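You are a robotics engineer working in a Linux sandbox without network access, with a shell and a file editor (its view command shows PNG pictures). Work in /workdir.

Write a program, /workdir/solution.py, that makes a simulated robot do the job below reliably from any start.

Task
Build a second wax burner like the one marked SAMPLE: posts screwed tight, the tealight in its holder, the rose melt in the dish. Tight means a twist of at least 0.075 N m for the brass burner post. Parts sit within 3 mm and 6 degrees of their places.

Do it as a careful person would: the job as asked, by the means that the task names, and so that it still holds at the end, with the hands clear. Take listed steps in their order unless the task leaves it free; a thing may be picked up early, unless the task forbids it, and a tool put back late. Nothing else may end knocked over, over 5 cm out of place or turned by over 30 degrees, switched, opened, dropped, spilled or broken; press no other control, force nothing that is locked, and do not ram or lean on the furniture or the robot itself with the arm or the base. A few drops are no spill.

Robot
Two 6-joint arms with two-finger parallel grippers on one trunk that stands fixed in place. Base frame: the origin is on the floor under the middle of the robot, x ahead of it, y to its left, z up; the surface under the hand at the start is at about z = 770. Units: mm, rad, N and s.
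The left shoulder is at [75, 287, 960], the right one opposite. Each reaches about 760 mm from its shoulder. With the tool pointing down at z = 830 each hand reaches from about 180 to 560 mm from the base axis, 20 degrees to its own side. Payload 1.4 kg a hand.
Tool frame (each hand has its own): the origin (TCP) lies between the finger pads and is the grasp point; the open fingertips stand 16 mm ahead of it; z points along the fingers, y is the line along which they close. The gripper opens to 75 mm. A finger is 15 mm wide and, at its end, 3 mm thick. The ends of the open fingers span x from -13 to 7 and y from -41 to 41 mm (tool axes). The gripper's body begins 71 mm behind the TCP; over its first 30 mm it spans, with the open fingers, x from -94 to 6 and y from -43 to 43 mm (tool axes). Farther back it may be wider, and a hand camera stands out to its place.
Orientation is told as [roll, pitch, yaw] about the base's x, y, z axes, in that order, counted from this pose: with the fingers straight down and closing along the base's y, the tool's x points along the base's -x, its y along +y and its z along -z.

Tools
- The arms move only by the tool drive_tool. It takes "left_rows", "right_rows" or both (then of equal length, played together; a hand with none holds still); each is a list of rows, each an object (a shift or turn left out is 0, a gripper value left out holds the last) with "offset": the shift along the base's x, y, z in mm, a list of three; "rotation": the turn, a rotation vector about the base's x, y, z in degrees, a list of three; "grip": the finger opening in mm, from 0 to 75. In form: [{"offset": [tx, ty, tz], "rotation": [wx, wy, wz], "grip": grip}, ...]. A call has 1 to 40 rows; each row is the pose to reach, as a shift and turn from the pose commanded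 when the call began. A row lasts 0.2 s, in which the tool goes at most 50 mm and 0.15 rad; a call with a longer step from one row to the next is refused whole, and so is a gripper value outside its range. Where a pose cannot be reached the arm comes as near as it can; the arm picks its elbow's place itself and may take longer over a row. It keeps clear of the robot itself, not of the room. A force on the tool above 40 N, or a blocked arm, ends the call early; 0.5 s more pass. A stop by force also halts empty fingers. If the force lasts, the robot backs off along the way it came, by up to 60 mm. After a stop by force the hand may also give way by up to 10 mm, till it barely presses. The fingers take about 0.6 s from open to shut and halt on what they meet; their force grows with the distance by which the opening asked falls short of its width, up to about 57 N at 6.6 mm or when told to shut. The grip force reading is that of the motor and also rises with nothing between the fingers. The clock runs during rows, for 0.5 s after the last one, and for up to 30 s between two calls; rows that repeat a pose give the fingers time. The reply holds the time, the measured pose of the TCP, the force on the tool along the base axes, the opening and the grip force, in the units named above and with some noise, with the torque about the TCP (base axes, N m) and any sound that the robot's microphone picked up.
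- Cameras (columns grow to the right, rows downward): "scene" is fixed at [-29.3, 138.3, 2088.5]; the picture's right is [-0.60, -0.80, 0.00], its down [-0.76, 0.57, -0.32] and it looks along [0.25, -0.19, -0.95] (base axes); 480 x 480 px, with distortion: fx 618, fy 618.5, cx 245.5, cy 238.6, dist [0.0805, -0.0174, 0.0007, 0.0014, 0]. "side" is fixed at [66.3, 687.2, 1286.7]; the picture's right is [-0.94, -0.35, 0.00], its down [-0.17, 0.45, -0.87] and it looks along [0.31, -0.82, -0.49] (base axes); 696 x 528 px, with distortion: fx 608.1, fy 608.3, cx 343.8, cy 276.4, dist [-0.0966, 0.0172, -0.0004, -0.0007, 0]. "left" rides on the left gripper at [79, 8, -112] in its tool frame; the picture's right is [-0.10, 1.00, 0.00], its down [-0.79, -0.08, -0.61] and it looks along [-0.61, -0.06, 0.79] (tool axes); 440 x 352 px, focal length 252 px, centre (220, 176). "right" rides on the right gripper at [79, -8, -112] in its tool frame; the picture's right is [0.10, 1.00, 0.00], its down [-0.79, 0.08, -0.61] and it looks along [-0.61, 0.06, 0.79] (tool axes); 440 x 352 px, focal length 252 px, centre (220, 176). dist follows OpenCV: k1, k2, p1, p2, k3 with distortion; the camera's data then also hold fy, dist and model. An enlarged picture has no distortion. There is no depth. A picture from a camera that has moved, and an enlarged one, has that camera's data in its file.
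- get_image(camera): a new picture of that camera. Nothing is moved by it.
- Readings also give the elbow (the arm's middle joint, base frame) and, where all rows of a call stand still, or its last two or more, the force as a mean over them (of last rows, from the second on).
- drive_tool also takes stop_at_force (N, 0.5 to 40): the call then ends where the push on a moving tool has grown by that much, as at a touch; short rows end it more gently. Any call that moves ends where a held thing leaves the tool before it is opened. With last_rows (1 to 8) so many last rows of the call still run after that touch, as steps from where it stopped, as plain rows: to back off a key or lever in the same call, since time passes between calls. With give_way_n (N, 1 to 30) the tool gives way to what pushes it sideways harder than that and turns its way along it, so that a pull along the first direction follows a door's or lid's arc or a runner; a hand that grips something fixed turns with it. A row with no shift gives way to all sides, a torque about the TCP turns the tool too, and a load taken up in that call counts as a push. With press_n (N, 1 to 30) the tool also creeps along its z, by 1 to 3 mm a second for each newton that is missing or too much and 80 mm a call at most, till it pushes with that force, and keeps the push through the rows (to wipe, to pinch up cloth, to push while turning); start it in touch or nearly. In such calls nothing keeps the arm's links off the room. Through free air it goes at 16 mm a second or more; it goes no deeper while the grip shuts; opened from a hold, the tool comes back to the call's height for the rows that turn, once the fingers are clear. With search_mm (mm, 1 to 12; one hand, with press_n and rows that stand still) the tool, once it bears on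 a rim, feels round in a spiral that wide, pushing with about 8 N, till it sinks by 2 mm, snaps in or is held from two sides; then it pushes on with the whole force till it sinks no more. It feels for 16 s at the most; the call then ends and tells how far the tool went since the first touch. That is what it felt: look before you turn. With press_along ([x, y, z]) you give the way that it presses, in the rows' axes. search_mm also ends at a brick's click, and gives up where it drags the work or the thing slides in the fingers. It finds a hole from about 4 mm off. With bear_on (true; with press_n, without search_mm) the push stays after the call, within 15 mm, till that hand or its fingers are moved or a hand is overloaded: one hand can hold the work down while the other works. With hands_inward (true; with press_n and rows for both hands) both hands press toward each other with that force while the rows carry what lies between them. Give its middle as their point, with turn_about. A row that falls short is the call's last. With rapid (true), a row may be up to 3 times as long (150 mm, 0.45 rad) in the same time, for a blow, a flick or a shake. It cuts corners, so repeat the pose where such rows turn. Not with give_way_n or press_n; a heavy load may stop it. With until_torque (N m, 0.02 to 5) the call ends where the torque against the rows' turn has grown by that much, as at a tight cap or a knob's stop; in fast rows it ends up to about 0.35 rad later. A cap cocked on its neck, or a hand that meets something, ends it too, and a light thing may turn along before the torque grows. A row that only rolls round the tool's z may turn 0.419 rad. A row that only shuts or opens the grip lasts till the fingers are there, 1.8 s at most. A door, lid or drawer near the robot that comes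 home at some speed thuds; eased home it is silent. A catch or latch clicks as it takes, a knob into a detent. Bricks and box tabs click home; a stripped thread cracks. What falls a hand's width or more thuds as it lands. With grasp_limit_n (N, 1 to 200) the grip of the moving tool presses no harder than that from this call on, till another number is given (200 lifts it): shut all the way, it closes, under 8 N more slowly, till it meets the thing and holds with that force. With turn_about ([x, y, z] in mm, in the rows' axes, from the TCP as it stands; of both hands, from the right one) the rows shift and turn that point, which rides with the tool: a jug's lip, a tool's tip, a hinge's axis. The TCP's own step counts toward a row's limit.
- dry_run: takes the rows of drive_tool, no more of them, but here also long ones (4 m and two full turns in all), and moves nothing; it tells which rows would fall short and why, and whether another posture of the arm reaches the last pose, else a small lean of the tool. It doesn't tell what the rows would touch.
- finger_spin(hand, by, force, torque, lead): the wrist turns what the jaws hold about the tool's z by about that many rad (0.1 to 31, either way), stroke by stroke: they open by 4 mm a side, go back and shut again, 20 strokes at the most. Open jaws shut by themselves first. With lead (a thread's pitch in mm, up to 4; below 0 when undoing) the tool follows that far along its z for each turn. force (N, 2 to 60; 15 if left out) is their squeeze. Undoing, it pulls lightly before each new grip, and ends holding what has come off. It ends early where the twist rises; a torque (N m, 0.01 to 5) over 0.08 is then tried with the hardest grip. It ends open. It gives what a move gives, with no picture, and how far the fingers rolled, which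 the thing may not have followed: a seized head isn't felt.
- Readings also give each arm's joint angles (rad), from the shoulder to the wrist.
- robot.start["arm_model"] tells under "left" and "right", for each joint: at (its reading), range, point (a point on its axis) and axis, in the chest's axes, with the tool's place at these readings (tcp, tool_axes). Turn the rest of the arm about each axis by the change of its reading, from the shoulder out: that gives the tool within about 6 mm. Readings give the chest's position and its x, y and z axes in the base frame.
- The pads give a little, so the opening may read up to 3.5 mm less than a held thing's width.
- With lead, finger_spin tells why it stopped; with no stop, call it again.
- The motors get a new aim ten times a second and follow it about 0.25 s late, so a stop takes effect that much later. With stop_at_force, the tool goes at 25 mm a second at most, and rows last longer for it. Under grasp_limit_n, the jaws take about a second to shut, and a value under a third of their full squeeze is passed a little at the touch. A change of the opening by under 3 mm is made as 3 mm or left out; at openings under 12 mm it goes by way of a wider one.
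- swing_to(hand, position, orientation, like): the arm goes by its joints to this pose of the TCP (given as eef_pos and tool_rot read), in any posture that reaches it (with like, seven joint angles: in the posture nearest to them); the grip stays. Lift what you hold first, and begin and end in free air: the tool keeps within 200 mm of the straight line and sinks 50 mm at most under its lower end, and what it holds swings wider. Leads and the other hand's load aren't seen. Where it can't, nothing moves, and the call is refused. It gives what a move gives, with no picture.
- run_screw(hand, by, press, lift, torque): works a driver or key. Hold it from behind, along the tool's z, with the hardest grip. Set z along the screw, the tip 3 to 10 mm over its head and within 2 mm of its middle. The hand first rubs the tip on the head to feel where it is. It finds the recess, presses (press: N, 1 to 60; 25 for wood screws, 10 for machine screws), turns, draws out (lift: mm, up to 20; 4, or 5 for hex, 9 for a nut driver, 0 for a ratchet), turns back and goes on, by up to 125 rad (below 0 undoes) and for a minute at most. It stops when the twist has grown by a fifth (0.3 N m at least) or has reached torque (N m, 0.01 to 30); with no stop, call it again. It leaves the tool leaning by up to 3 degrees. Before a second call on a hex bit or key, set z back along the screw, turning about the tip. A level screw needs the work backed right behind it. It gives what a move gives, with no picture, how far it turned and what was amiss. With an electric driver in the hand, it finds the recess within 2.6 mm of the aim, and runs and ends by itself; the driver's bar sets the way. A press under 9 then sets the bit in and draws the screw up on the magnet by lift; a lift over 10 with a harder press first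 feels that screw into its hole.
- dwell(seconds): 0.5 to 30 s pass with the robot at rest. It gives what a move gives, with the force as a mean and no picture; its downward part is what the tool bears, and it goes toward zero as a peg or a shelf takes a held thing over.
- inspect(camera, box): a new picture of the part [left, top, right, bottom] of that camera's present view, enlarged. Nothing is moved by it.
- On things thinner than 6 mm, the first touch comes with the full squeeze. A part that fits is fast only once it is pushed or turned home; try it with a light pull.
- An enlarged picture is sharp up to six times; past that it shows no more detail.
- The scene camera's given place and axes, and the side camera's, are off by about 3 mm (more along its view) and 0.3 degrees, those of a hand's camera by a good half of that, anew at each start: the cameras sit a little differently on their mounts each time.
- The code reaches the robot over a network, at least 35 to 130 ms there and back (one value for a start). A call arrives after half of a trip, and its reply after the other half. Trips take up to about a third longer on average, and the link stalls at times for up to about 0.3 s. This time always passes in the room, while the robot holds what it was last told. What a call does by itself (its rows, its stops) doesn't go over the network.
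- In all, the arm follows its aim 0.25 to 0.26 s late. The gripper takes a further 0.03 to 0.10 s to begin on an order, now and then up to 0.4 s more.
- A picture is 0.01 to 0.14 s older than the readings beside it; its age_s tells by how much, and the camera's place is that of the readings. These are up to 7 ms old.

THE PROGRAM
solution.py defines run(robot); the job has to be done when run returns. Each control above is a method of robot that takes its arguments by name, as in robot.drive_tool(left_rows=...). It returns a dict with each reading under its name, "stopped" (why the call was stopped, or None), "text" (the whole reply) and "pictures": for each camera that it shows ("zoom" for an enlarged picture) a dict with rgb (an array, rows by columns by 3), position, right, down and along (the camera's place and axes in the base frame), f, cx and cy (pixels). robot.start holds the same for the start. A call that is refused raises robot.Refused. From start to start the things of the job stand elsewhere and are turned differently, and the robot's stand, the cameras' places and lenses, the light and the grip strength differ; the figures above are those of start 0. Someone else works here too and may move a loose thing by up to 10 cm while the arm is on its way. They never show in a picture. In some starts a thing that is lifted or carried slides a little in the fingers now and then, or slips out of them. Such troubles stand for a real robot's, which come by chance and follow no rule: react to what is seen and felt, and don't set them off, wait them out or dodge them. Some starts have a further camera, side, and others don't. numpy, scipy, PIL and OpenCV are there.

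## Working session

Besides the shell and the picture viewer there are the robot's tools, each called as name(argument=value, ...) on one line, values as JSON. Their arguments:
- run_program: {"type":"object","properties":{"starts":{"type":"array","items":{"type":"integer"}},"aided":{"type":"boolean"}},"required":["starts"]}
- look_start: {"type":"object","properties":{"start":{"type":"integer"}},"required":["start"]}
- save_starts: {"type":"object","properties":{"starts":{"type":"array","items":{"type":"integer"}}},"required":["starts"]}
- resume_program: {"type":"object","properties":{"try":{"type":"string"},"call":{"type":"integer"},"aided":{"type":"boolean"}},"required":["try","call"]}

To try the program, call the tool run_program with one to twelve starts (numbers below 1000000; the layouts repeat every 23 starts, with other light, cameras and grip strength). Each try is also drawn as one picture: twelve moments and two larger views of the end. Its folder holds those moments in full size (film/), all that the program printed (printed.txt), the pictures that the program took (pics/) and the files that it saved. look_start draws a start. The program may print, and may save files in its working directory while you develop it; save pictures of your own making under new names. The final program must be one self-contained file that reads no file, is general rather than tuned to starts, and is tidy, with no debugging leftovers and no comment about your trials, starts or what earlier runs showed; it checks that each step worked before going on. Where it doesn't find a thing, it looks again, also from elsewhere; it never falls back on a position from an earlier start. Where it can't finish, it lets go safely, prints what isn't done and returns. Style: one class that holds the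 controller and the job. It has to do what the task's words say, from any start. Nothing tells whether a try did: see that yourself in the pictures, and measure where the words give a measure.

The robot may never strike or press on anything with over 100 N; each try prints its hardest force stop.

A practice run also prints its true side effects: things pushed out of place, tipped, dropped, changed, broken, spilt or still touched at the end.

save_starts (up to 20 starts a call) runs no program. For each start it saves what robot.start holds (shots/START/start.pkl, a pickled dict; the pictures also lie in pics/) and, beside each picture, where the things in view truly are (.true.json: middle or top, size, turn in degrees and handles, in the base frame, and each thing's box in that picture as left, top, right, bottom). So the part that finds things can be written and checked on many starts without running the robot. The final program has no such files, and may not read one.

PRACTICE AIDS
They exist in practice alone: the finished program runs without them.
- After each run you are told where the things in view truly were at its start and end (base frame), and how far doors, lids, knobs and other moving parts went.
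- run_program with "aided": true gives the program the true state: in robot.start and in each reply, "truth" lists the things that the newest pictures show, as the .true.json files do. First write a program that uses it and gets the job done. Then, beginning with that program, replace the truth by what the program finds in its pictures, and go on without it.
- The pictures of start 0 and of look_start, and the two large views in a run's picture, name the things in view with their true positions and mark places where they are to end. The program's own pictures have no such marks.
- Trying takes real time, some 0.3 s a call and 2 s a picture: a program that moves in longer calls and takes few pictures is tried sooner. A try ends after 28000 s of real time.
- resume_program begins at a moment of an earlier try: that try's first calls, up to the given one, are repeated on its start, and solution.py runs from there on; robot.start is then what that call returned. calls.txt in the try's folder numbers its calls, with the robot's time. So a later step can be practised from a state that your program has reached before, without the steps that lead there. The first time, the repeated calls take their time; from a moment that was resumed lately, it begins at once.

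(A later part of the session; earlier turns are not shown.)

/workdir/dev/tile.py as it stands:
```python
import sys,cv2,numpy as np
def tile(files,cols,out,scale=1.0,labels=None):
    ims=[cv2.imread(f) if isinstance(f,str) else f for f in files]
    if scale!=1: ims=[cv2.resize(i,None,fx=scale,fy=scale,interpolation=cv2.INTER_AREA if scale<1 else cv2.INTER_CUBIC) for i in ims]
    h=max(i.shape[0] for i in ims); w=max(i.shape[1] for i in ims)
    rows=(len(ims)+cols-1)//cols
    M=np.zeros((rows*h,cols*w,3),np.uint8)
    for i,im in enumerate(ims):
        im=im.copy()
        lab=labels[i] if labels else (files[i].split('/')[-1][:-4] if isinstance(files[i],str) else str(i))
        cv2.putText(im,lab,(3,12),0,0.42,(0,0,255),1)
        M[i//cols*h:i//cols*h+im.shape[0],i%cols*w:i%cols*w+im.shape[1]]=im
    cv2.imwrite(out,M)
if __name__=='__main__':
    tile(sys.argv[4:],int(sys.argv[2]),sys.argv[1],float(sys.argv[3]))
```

View /workdir/dev/t.png

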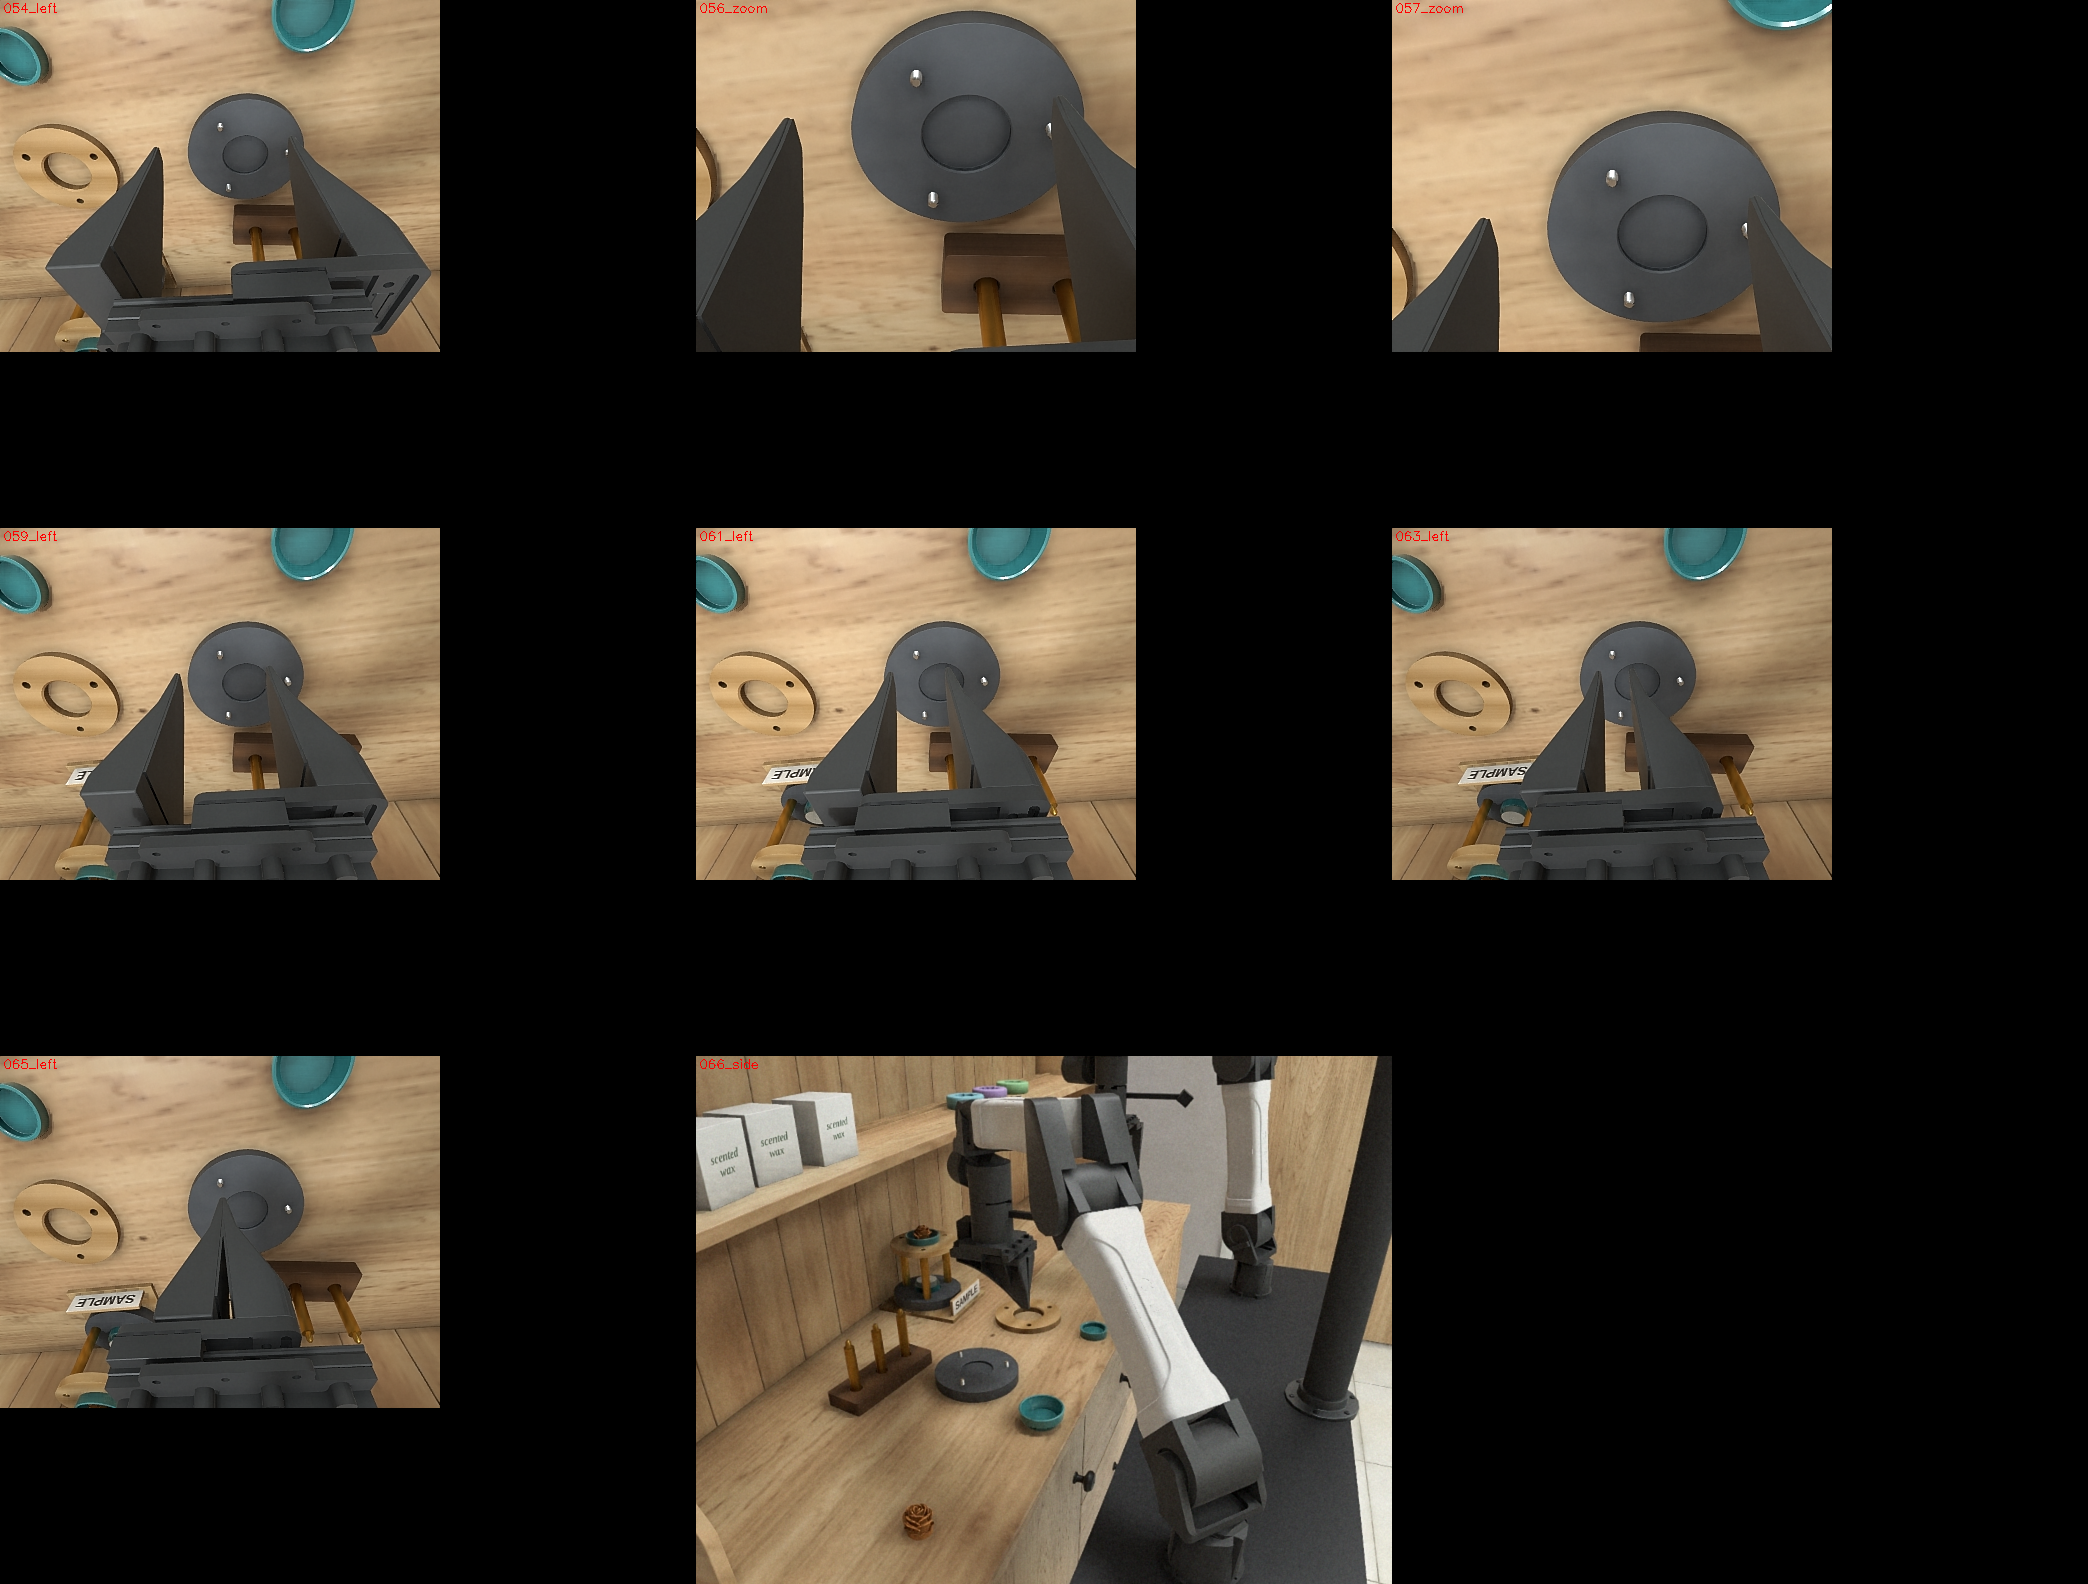

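```bash
cd /workdir; cat > dev/meas.py <<'E'
import numpy as np, cv2, json, sys
from scipy.optimize import least_squares
from scipy.ndimage import map_coordinates, gaussian_filter
def load(p):
    c=json.load(open(p+'.json')); c={k:(np.array(v) if isinstance(v,list) else v) for k,v in c.items()}
    c['rgb']=cv2.imread(p+'.png')[:,:,::-1].copy(); return c
def proj(c,P):
    d=np.asarray(P,float)-c['position']; z=d@c['along']
    return np.stack([c['cx']+c['f']*(d@c['right'])/z, c['cy']+c['f']*(d@c['down'])/z],-1)
def ray(c,uv,z):
    d=c['along']+c['right']*(uv[0]-c['cx'])/c['f']+c['down']*(uv[1]-c['cy'])/c['f']
    return c['position']+d*(z-c['position'][2])/d[2]
def circ(c,x,y,z,r,a0=0,a1=360,n=60):
    v=np.arctan2(c['position'][1]-y,c['position'][0]-x)
    a=v+np.radians(np.linspace(a0,a1,n))
    return np.c_[x+r*np.cos(a),y+r*np.sin(a),np.full(n,z)]
def side(c,x,y,r,z0,z1,s,n=15):
    v=np.arctan2(c['position'][1]-y,c['position'][0]-x)+s*np.arccos(r/np.hypot(c['position'][1]-y,c['position'][0]-x))
    return np.c_[np.full(n,x+r*np.cos(v)),np.full(n,y+r*np.sin(v)),np.linspace(z0,z1,n)]
def fit(c,model,p,free,out=None,ws=(14,10,7,4,3,2)):
    lab=gaussian_filter(cv2.cvtColor(c['rgb'],cv2.COLOR_RGB2LAB).astype(float),(0.8,0.8,0))
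    p=dict(p)
    for w in ws:
        curves=[proj(c,P) for P in model(p)]
        uv=np.vstack(curves); t=np.vstack([np.gradient(q,axis=0) for q in curves]); t/=np.linalg.norm(t,axis=1)[:,None]
        n=np.c_[-t[:,1],t[:,0]]; s=np.arange(-w,w+.01,.25)
        pts=uv[:,None]+n[:,None]*s[None,:,None]
        pr=np.stack([map_coordinates(lab[...,k],[pts[...,1]-.5,pts[...,0]-.5],order=3,mode='nearest') for k in range(3)],-1)
        g=np.linalg.norm(np.gradient(pr,axis=1),axis=2)*np.exp(-.5*(s/(w*.9))**2)
        tgt=uv+n*s[g.argmax(1)][:,None]
        def res(x):
            q=dict(p); q.update(zip(free,x)); return ((np.vstack([proj(c,P) for P in model(q)])-tgt)*n).sum(1)
        r=least_squares(res,[p[k] for k in free],loss='cauchy',f_scale=max(.5,w/5)); p.update(zip(free,r.x))
    print({k:round(float(v),2) for k,v in p.items()},'med res',np.median(abs(r.fun)).round(2))
    im=c['rgb'][:,:,::-1].copy()
    for P in model(p):
        for u in proj(c,P): cv2.circle(im,(int((u[0]-.5)*16),int((u[1]-.5)*16)),12,(0,0,255),-1,cv2.LINE_AA,4)
    return p,im
if __name__=='__main__':
    from tile import tile
    D='runs/003_start2/pics/'; ims=[]
    k=1/0.85
    # base
    c=load(D+'002_zoom'); o=ray(c,((892-592)*k,205*k),789); print(o)
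    p,im=fit(c,lambda p:[circ(c,p['x'],p['y'],p['z'],64),circ(c,p['x'],p['y'],p['z']-p['h'],64,-80,80),circ(c,p['x'],p['y'],p['z'],p['rr'],70,290),circ(c,p['x'],p['y'],p['z']-p['d'],p['r2'],130,230,20)],dict(x=o[0],y=o[1],z=789,h=17,rr=26,r2=25,d=4),['x','y','z','h','rr','d']); ims.append(im)
    for u in [(747,232),(1052,237),(876,145)]:
        q=ray(c,((u[0]-592)*k,(u[1]-4)*k),p['z']); print('stud',q-[p['x'],p['y'],0],np.hypot(q[0]-p['x'],q[1]-p['y']),np.degrees(np.arctan2(q[1]-p['y'],q[0]-p['x'])))
    c=load(D+'004_zoom'); o=ray(c,(309*k,(652-445)*k),781); print(o)
    def ring(p):
        return [circ(c,p['x'],p['y'],p['z'],60),circ(c,p['x'],p['y'],p['z']-p['h'],60,-80,80),circ(c,p['x'],p['y'],p['z'],p['ri'],-100,100),circ(c,p['x'],p['y'],p['z']-p['ch'],p['r2'],110,250),circ(c,p['x'],p['y'],p['z']-p['h'],p['r2'],130,230)]+[circ(c,p['x']+p['R']*np.cos(np.radians(p['a']+120*i)),p['y']+p['R']*np.sin(np.radians(p['a']+120*i)),p['z'],p['rh'],n=20) for i in range(3)]
    q=ray(c,(325*k,(753-445)*k),781)-o; print(np.hypot(*q[:2]),np.degrees(np.arctan2(q[1],q[0])))
    p,im=fit(c,ring,dict(x=o[0],y=o[1],z=781,h=11,ri=29,r2=27.5,ch=1.5,R=46,a=np.degrees(np.arctan2(q[1],q[0])),rh=4.7),['x','y','z','h','ri','r2','ch','R','a','rh']); ims.append(im)
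    c=load(D+'005_zoom'); o=ray(c,((796-592)*k,(552-445)*k),794); print(o)
    p,im=fit(c,lambda p:[circ(c,p['x'],p['y'],p['z'],p['r']),circ(c,p['x'],p['y'],p['z'],p['ri']),circ(c,p['x'],p['y'],p['z']-p['h'],p['r'],-80,80),circ(c,p['x'],p['y'],p['z']-24,p['r2'],-70,70)]+[side(c,p['x'],p['y'],p['r2'],p['z']-21,p['z']-18,s,5) for s in(1,-1)],dict(x=o[0],y=o[1],z=794,r=31,ri=28.5,h=12,r2=26),['x','y','r','ri','h','r2']); ims.append(im)
    o=ray(c,((810-592)*k,(764-445)*k),785); print(o)
    p,im=fit(c,lambda p:[circ(c,p['x'],p['y'],p['z'],19),circ(c,p['x'],p['y'],p['z']-p['h'],19,-80,80)],dict(x=o[0],y=o[1],z=785,h=15),['x','y','z','h']); ims.append(im)
    c=load(D+'007_zoom'); o=ray(c,(335*k,(1070-890)*k),784); print(o)
    p,im=fit(c,lambda p:[circ(c,p['x'],p['y'],p['z'],24),circ(c,p['x'],p['y'],p['z']-p['h'],24,-80,80),circ(c,p['x'],p['y'],p['z'],p['ri'],-80,80),circ(c,p['x'],p['y'],p['z']-1,p['r2'],110,250),circ(c,p['x'],p['y'],p['z']-p['d'],p['r2'],130,230)],dict(x=o[0],y=o[1],z=784,h=14,ri=21,r2=20,d=9),['x','y','z','h','ri','r2','d']); ims.append(im)
    c=load(D+'003_zoom'); o=ray(c,((1510-1184)*k,146*k),862); print(o)
    p,im=fit(c,lambda p:[circ(c,p['x'],p['y'],p['z'],p['r'],-120,120,20),circ(c,p['x'],p['y'],792,p['rh'],-120,120,20)]+[side(c,p['x'],p['y'],p['r'],800,858,s) for s in(1,-1)]+[side(c,p['x'],p['y'],p['rp'],864,868,s,5) for s in(1,-1)]+[circ(c,p['x'],p['y'],p['zt'],2,120,240,5)],dict(x=o[0],y=o[1],z=862,r=8,rh=9.5,rp=4,zt=874),['x','y','z','r','rh','rp','zt']); ims.append(im)
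    tile(ims,3,'dev/t.png',0.85)
E
cd /workdir; PYTHONPATH=dev python3 dev/meas.py
```

```text
Traceback (most recent call last):
  File "/workdir/dev/meas.py", line 1, in <module>
    import numpy as np, cv2, json, sys
ModuleNotFoundError: No module named 'cv2'
```

View /workdir/dev/t.png

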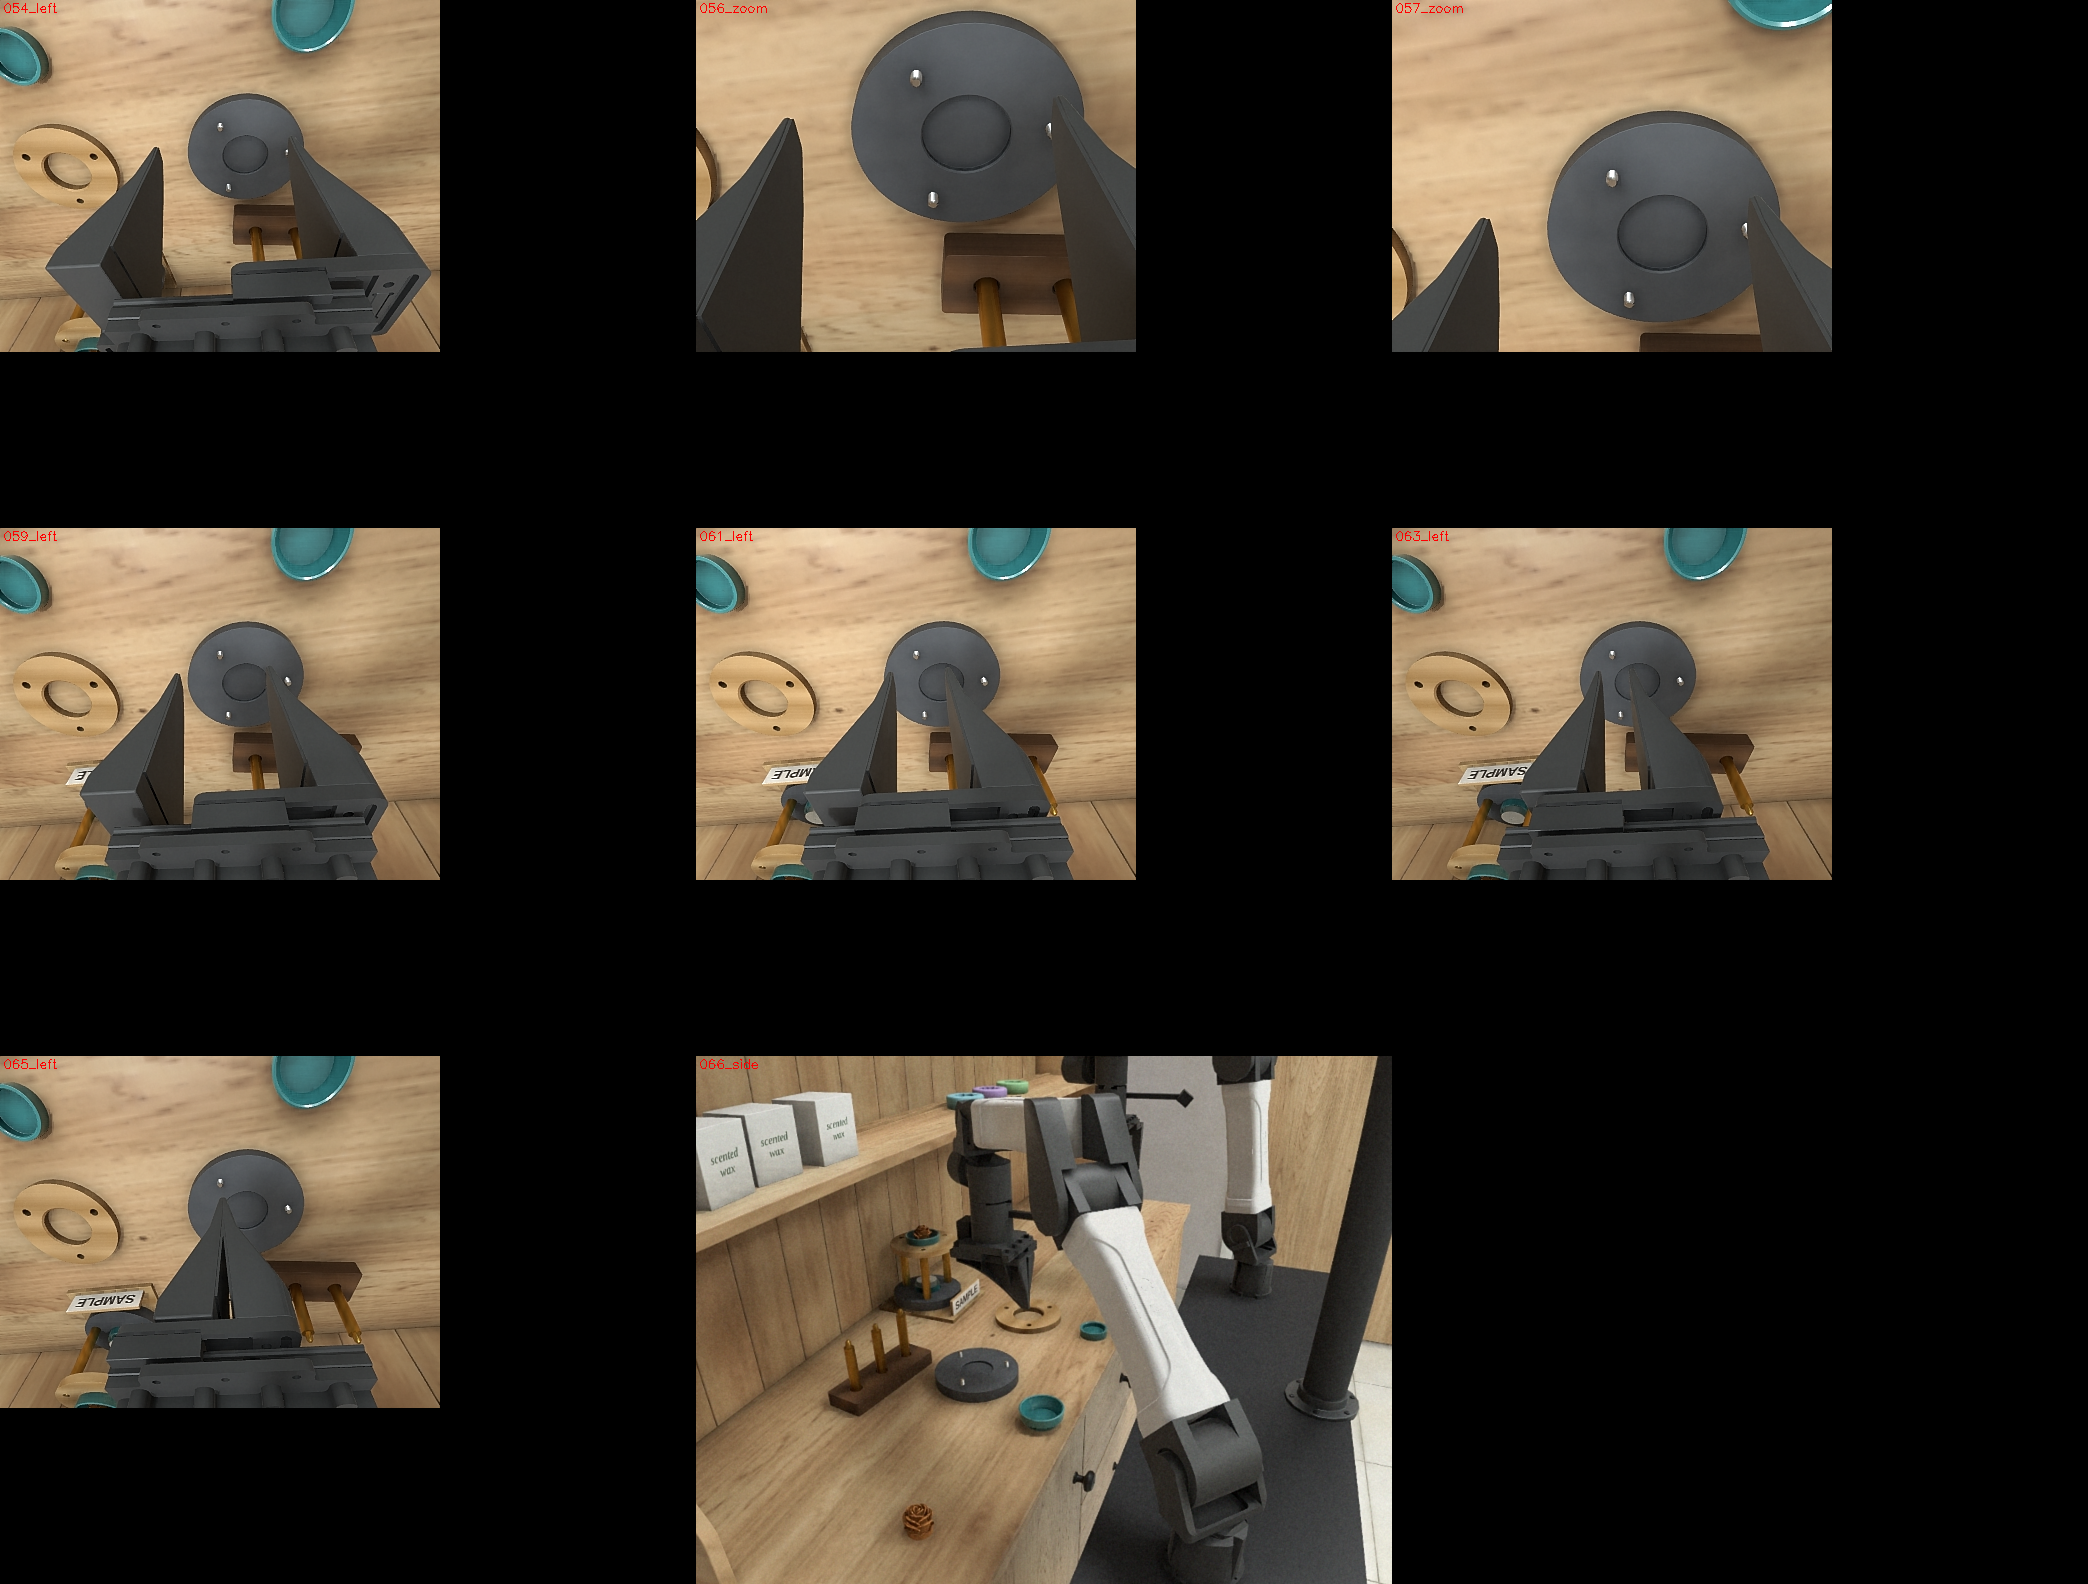

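```bash
cd /workdir; python3 dev/meas.py
```

```text
[532.30144203 -25.98381213 789.        ]
{'x': 530.32, 'y': -29.83, 'z': 791.5, 'h': 19.19, 'rr': 23.37, 'r2': 25.0, 'd': 3.49} med res 0.29
stud [-44.79511621  -5.87289169 791.49670815] 45.178460497531795 -172.53080186108681
stud [ 29.71605366 -33.67214824 791.49670815] 44.909435666955964 -48.57123101676376
stud [ 17.17150716  45.47780468 791.49670815] 48.611638280845604 69.31446906075458
[ 442.15692036 -206.13328012  781.        ]
46.533620295875686 -111.57385510378818
{'x': 441.17, 'y': -206.48, 'z': 781.18, 'h': 10.81, 'ri': 29.39, 'r2': 27.77, 'ch': 1.91, 'R': 46.25, 'a': -110.1, 'rh': 4.51} med res 0.25
[349.07328951  96.82952569 794.        ]
{'x': 348.87, 'y': 96.84, 'z': 794.0, 'r': 31.49, 'ri': 28.28, 'h': 11.93, 'r2': 26.3} med res 0.49
[326.95359315 -12.05794908 785.        ]
{'x': 330.63, 'y': 5.21, 'z': 778.13, 'h': 17.08} med res 0.25
[ 327.75506701 -180.24709227  784.        ]
{'x': 328.13, 'y': -178.8, 'z': 783.57, 'h': 13.67, 'ri': 20.75, 'r2': 19.86, 'd': 8.53} med res 0.27
[435.01426018 149.85759791 862.        ]
{'x': 436.35, 'y': 154.43, 'z': 861.3, 'r': 7.56, 'rh': 9.41, 'rp': 3.09, 'zt': 871.58} med res 0.23/workdir/dev/meas.py:18: RuntimeWarning: invalid value encountered in arccos
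  v=np.arctan2(c['position'][1]-y,c['position'][0]-x)+s*np.arccos(r/np.hypot(c['position'][1]-y,c['position'][0]-x))
```

View /workdir/dev/t.png

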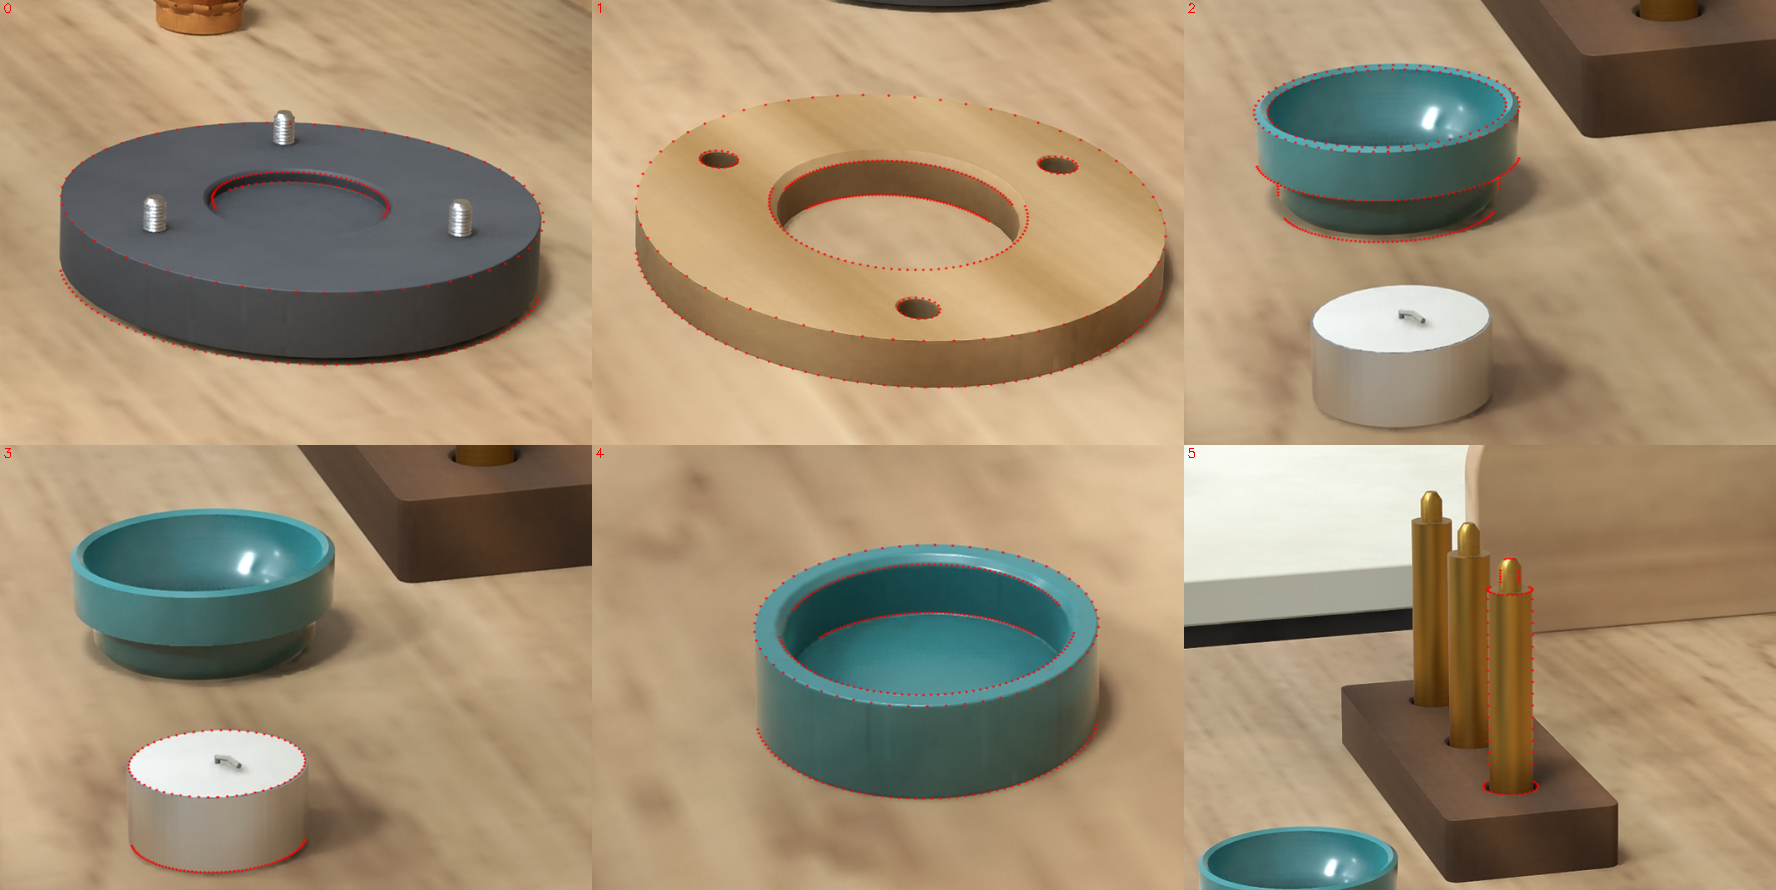

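```bash
cd /workdir; cat > dev/rect.py <<'E'
import pickle,numpy as np,cv2
from tile import tile
def proj(c,P):
    d=np.asarray(P,float)-c['position']; z=d@c['along']
    x=(d@c['right'])/z; y=(d@c['down'])/z
    if 'dist' in c:
        k1,k2,p1,p2,k3=c['dist']; r2=x*x+y*y; g=1+r2*(k1+r2*(k2+r2*k3))
        x,y=x*g+2*p1*x*y+p2*(r2+2*x*x), y*g+p1*(r2+2*y*y)+2*p2*x*y
    return np.stack([c['cx']+c['f']*x,c['cy']+c.get('fy',c['f'])*y],-1)
def rect(c,z,xs,ys):
    X,Y=np.meshgrid(xs,ys,indexing='ij'); uv=proj(c,np.stack([X,Y,np.full_like(X,z)],-1)).astype(np.float32)
    return cv2.remap(c['rgb'][:,:,::-1],uv[...,0]-.5,uv[...,1]-.5,cv2.INTER_CUBIC)
if __name__=='__main__':
    ims=[]
    for s,z in ((8,1107),(8,770),(9,1107),(9,770)):
        c=pickle.load(open(f'shots/{s}/start.pkl','rb'))['pictures']['scene']
        xs=np.arange(800,200,-1.5); ys=np.arange(650,-650,-1.5)
        im=rect(c,z,xs,ys).copy()
        for x in range(250,800,50):
            r=int((800-x)/1.5); cv2.line(im,(0,r),(25,r),(0,0,255),1); cv2.line(im,(420,r),(440,r),(0,0,255),1); cv2.putText(im,str(x),(28,r+4),0,.35,(0,0,255),1)
        for y in range(-600,601,100):
            r=int((650-y)/1.5); cv2.line(im,(r,390),(r,400),(0,0,255),1); cv2.putText(im,str(y),(r-10,388),0,.35,(0,0,255),1)
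        ims.append(im)
    tile(ims,2,'dev/t.png')
E
python3 dev/rect.py
```

```text
(no output)
```

View /workdir/dev/t.png

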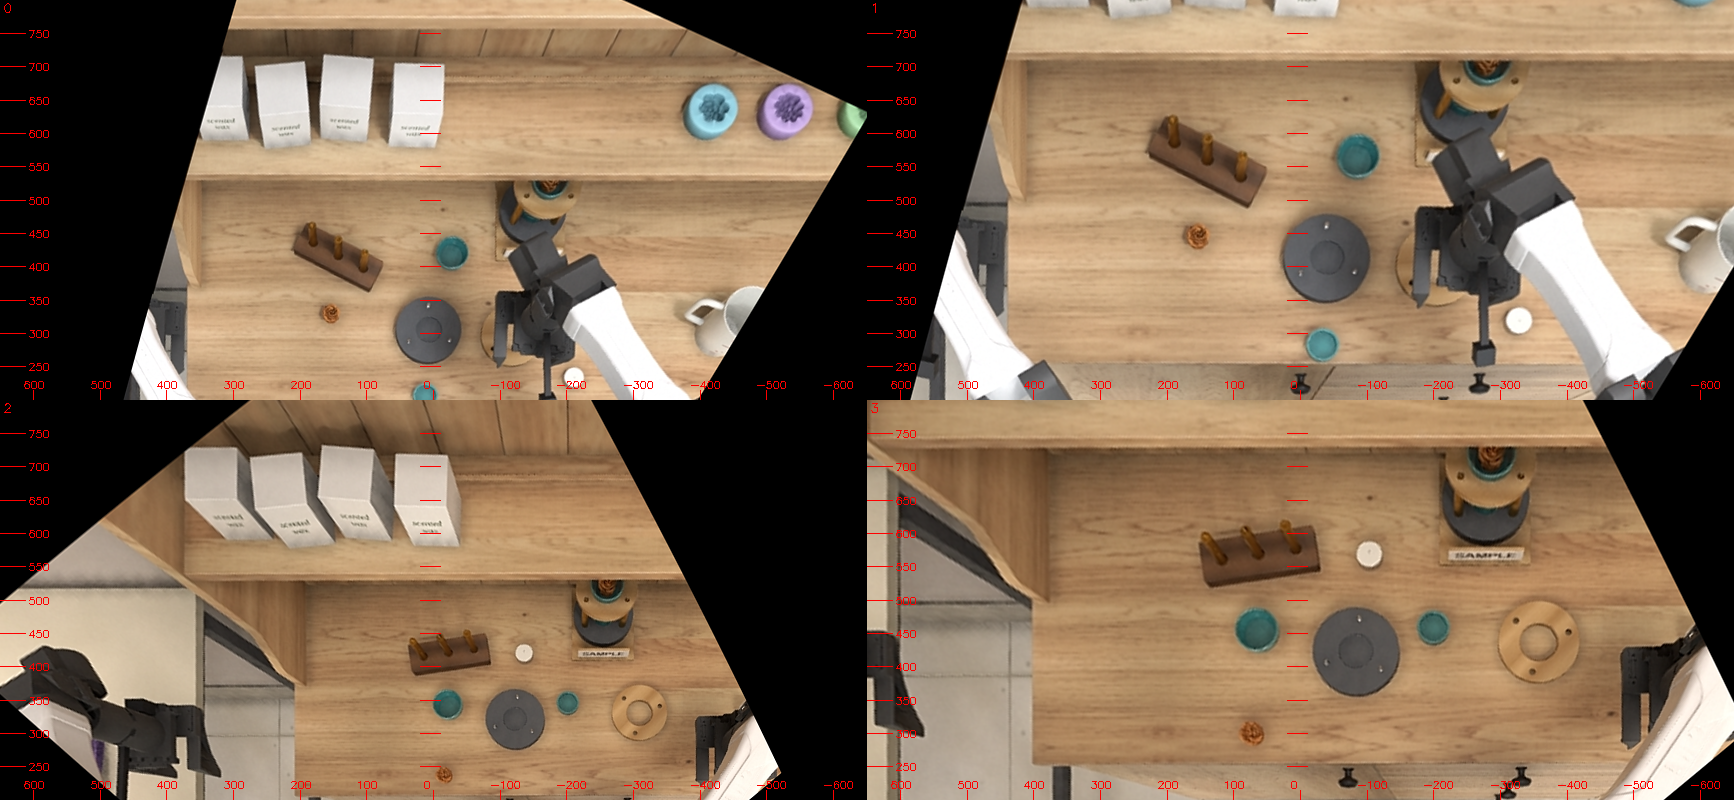

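```bash
cd /workdir; cat > dev/kin.py <<'E'
import numpy as np,pickle
from scipy.spatial.transform import Rotation as Ro
def rot(v): return Ro.from_rotvec(v).as_matrix()
def frames(m,q,chest=np.array([0,0,960.])):
    T=np.eye(4); T[:3,3]=chest; out=[]
    for i in range(7):
        R=rot(np.array(m['axis'][i])*(q[i]-m['at'][i])); p=np.array(m['point'][i])
        A=np.eye(4); A[:3,:3]=R; A[:3,3]=p-R@p; T=T@A; out.append(T)
    return out
def fk(m,q):
    T=frames(m,q)[-1]; A=np.eye(4); A[:3,:3]=np.array(m['tool_axes']).T; A[:3,3]=m['tcp']; return T@A
if __name__=='__main__':
    np.set_printoptions(precision=2,suppress=True,linewidth=150)
    for s in (0,1,5):
      st=pickle.load(open(f'shots/{s}/start.pkl','rb'))
      for h in ('left','right'):
        m=st['arm_model'][h]
        q=[0,0,0,np.pi/2,np.pi/2,np.pi/2,0]
        F=frames(m,q)
        print(s,h,[ (F[i]@np.r_[m['point'][i],1])[:3].round(1).tolist() for i in (0,1,3,4,5,6)],[ (F[i][:3,:3]@m['axis'][i]).round(3).tolist() for i in (0,1,3,4,5,6)])
        print(fk(m,q)[:3].round(3).tolist())
E
python3 dev/kin.py
cat > solution.py <<'E'
def run(robot):
    for box in ([110,0,360,260],[200,110,350,260]):
        robot.inspect(camera='side',box=box)
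    robot.inspect(camera='scene',box=[150,0,330,180])
    robot.inspect(camera='scene',box=[230,180,430,380])
E
```

```text
0 left [[60.0, 300.0, 919.1], [80.0, 299.9, 960.0], [80.1, 300.0, 1224.0], [325.0, 300.0, 1283.9], [364.6, 300.0, 1209.9], [325.1, 300.0, 1174.6]] [[0.0, 0.0, -1.0], [-0.0, 1.0, -0.0], [-0.0, 1.0, -0.0], [-0.0, 1.0, -0.0], [1.0, 0.0, -0.0], [0.0, 0.0, 1.0]]
[[-1.0, -0.0, -0.0, 280.967], [-0.0, 1.0, -0.0, 300.073], [0.0, 0.0, -1.0, 1043.686]]
0 right [[60.0, -300.0, 919.1], [80.1, -300.0, 960.0], [80.0, -300.0, 1224.0], [325.1, -300.0, 1284.0], [364.5, -300.0, 1210.0], [324.9, -300.0, 1174.7]] [[0.0, 0.0, 1.0], [0.0, 1.0, 0.0], [0.0, 1.0, 0.0], [0.0, 1.0, 0.0], [-1.0, 0.0, 0.0], [-0.0, 0.0, -1.0]]
[[-1.0, -0.0, -0.0, 281.002], [-0.0, 1.0, 0.0, -299.991], [0.0, 0.0, -1.0, 1043.707]]
1 left [[60.0, 300.0, 919.1], [80.0, 299.9, 960.0], [80.0, 299.9, 1224.0], [325.0, 300.0, 1284.0], [364.5, 300.0, 1210.0], [325.0, 300.0, 1174.7]] [[0.0, 0.0, -1.0], [-0.0, 1.0, -0.0], [-0.0, 1.0, -0.0], [-0.0, 1.0, -0.0], [1.0, 0.0, 0.0], [-0.0, 0.0, 1.0]]
[[-1.0, -0.0, 0.0, 280.982], [-0.0, 1.0, -0.0, 300.044], [-0.0, -0.0, -1.0, 1043.699]]
1 right [[60.0, -300.0, 919.1], [80.0, -300.0, 960.0], [80.0, -300.0, 1224.1], [325.1, -300.0, 1284.0], [364.5, -300.0, 1210.0], [325.0, -300.0, 1174.7]] [[0.0, 0.0, 1.0], [0.0, 1.0, 0.0], [0.0, 1.0, 0.0], [0.0, 1.0, -0.0], [-1.0, 0.0, 0.0], [-0.0, 0.0, -1.0]]
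[[-1.0, -0.0, -0.0, 280.965], [-0.0, 1.0, 0.0, -300.016], [0.0, 0.0, -1.0, 1043.7]]
5 left [[60.0, 300.0, 919.1], [80.0, 300.0, 960.0], [80.0, 300.0, 1224.0], [324.9, 299.9, 1284.0], [364.5, 300.0, 1210.0], [325.0, 300.0, 1174.7]] [[0.0, 0.0, -1.0], [0.0, 1.0, 0.0], [0.0, 1.0, 0.0], [0.0, 1.0, 0.0], [1.0, -0.0, 0.0], [-0.0, -0.0, 1.0]]
[[-1.0, 0.0, 0.0, 280.978], [0.0, 1.0, 0.0, 300.001], [-0.0, 0.0, -1.0, 1043.659]]
5 right [[60.0, -300.0, 919.1], [80.0, -300.0, 960.0], [80.0, -300.0, 1224.0], [325.0, -300.0, 1284.0], [364.5, -300.0, 1210.0], [325.1, -300.0, 1174.7]] [[0.0, 0.0, 1.0], [0.0, 1.0, -0.0], [0.0, 1.0, 0.0], [0.0, 1.0, 0.0], [-1.0, 0.0, 0.0], [-0.0, 0.0, -1.0]]
[[-1.0, 0.0, -0.0, 281.032], [0.0, 1.0, 0.0, -300.044], [0.0, 0.0, -1.0, 1043.629]]
```

run_program(starts=[2])

```text
start 2: the program ran to its end; ended at 0 s after 4 calls; force stops 0; side effects: none; picture: runs/005_start2/film.png
truly, at the start (base frame, mm): slate burner base middle [528.0, -26.0, 784.0], turned -141.0 degrees; tealight holder middle [325.0, -178.0, 777.0], turned 79.0 degrees; tealight middle [323.0, -16.0, 778.0], turned -71.0 degrees; wooden burner ring middle [438.0, -205.0, 776.0], turned -80.0 degrees; melting dish middle [346.0, 99.0, 782.0], turned -103.0 degrees; wax rose melt middle [594.0, 184.0, 787.0], turned 70.0 degrees; brass burner post middle [436.0, 263.0, 824.0], turned -92.0 degrees; brass burner post middle [434.0, 208.0, 824.0], turned -92.0 degrees; brass burner post middle [433.0, 154.0, 824.0], turned -92.0 degrees; post block middle [434.0, 208.0, 781.0], turned -92.0 degrees; small candle box middle [618.0, 230.0, 1147.0], turned -85.0 degrees; small candle box middle [628.0, 140.0, 1147.0], turned -95.0 degrees; small candle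 box middle [618.0, 40.0, 1147.0], turned -92.0 degrees; small candle box middle [628.0, 320.0, 1147.0], turned -90.0 degrees; sample wax burner middle [632.0, -230.0, 846.0], turned -90.0 degrees
truly, at the end (base frame, mm): slate burner base middle [528.0, -26.0, 784.0], turned -141.0 degrees; tealight holder middle [325.0, -178.0, 777.0], turned 79.0 degrees; tealight middle [323.0, -16.0, 778.0], turned -71.0 degrees; wooden burner ring middle [438.0, -205.0, 776.0], turned -80.0 degrees; melting dish middle [346.0, 99.0, 782.0], turned -103.0 degrees; wax rose melt middle [594.0, 184.0, 787.0], turned 70.0 degrees; brass burner post middle [436.0, 263.0, 824.0], turned -92.0 degrees; brass burner post middle [434.0, 208.0, 824.0], turned -92.0 degrees; brass burner post middle [433.0, 154.0, 824.0], turned -92.0 degrees; post block middle [434.0, 208.0, 781.0], turned -92.0 degrees; small candle box middle [618.0, 230.0, 1147.0], turned -85.0 degrees; small candle box middle [628.0, 140.0, 1147.0], turned -95.0 degrees; small candle box middle [618.0, 40.0, 1147.0], turned -92.0 degrees; small candle box middle [628.0, 320.0, 1147.0], turned -90.0 degrees; sample wax burner middle [632.0, -230.0, 846.0], turned -90.0 degrees
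```

```bash
cd /workdir; cat > dev/ov.py <<'E'
from meas import *
from kin import *
from tile import tile
st=pickle.load(open('shots/2/start.pkl','rb')); m=st['arm_model']['right']
T=fk(m,st['right_joint angles']); print(st['right_joint angles'])
ims=[]
for n in ('001','002'):
    c=load(f'runs/005_start2/pics/{n}_zoom'); im=c['rgb'][:,:,::-1].copy()
    for x in range(-140,121,20):
        for z in range(-280,21,20):
            u=proj(c,T[:3,3]+T[:3,:3]@[x,0,z]); cv2.circle(im,(int(u[0]),int(u[1])),1 if x and z else 3,(0,255,255),-1)
    ims.append(im)
for s,h in ((1,'left'),(6,'right')):
    pass
ims+= [cv2.imread(f'runs/005_start2/pics/00{i}_zoom.png') for i in (3,4)]
tile(ims,2,'dev/t.png')
E
python3 dev/ov.py
```

```text
[0.733, 0.222, 0.0, 1.532, 1.389, 1.573, 0.73]
```

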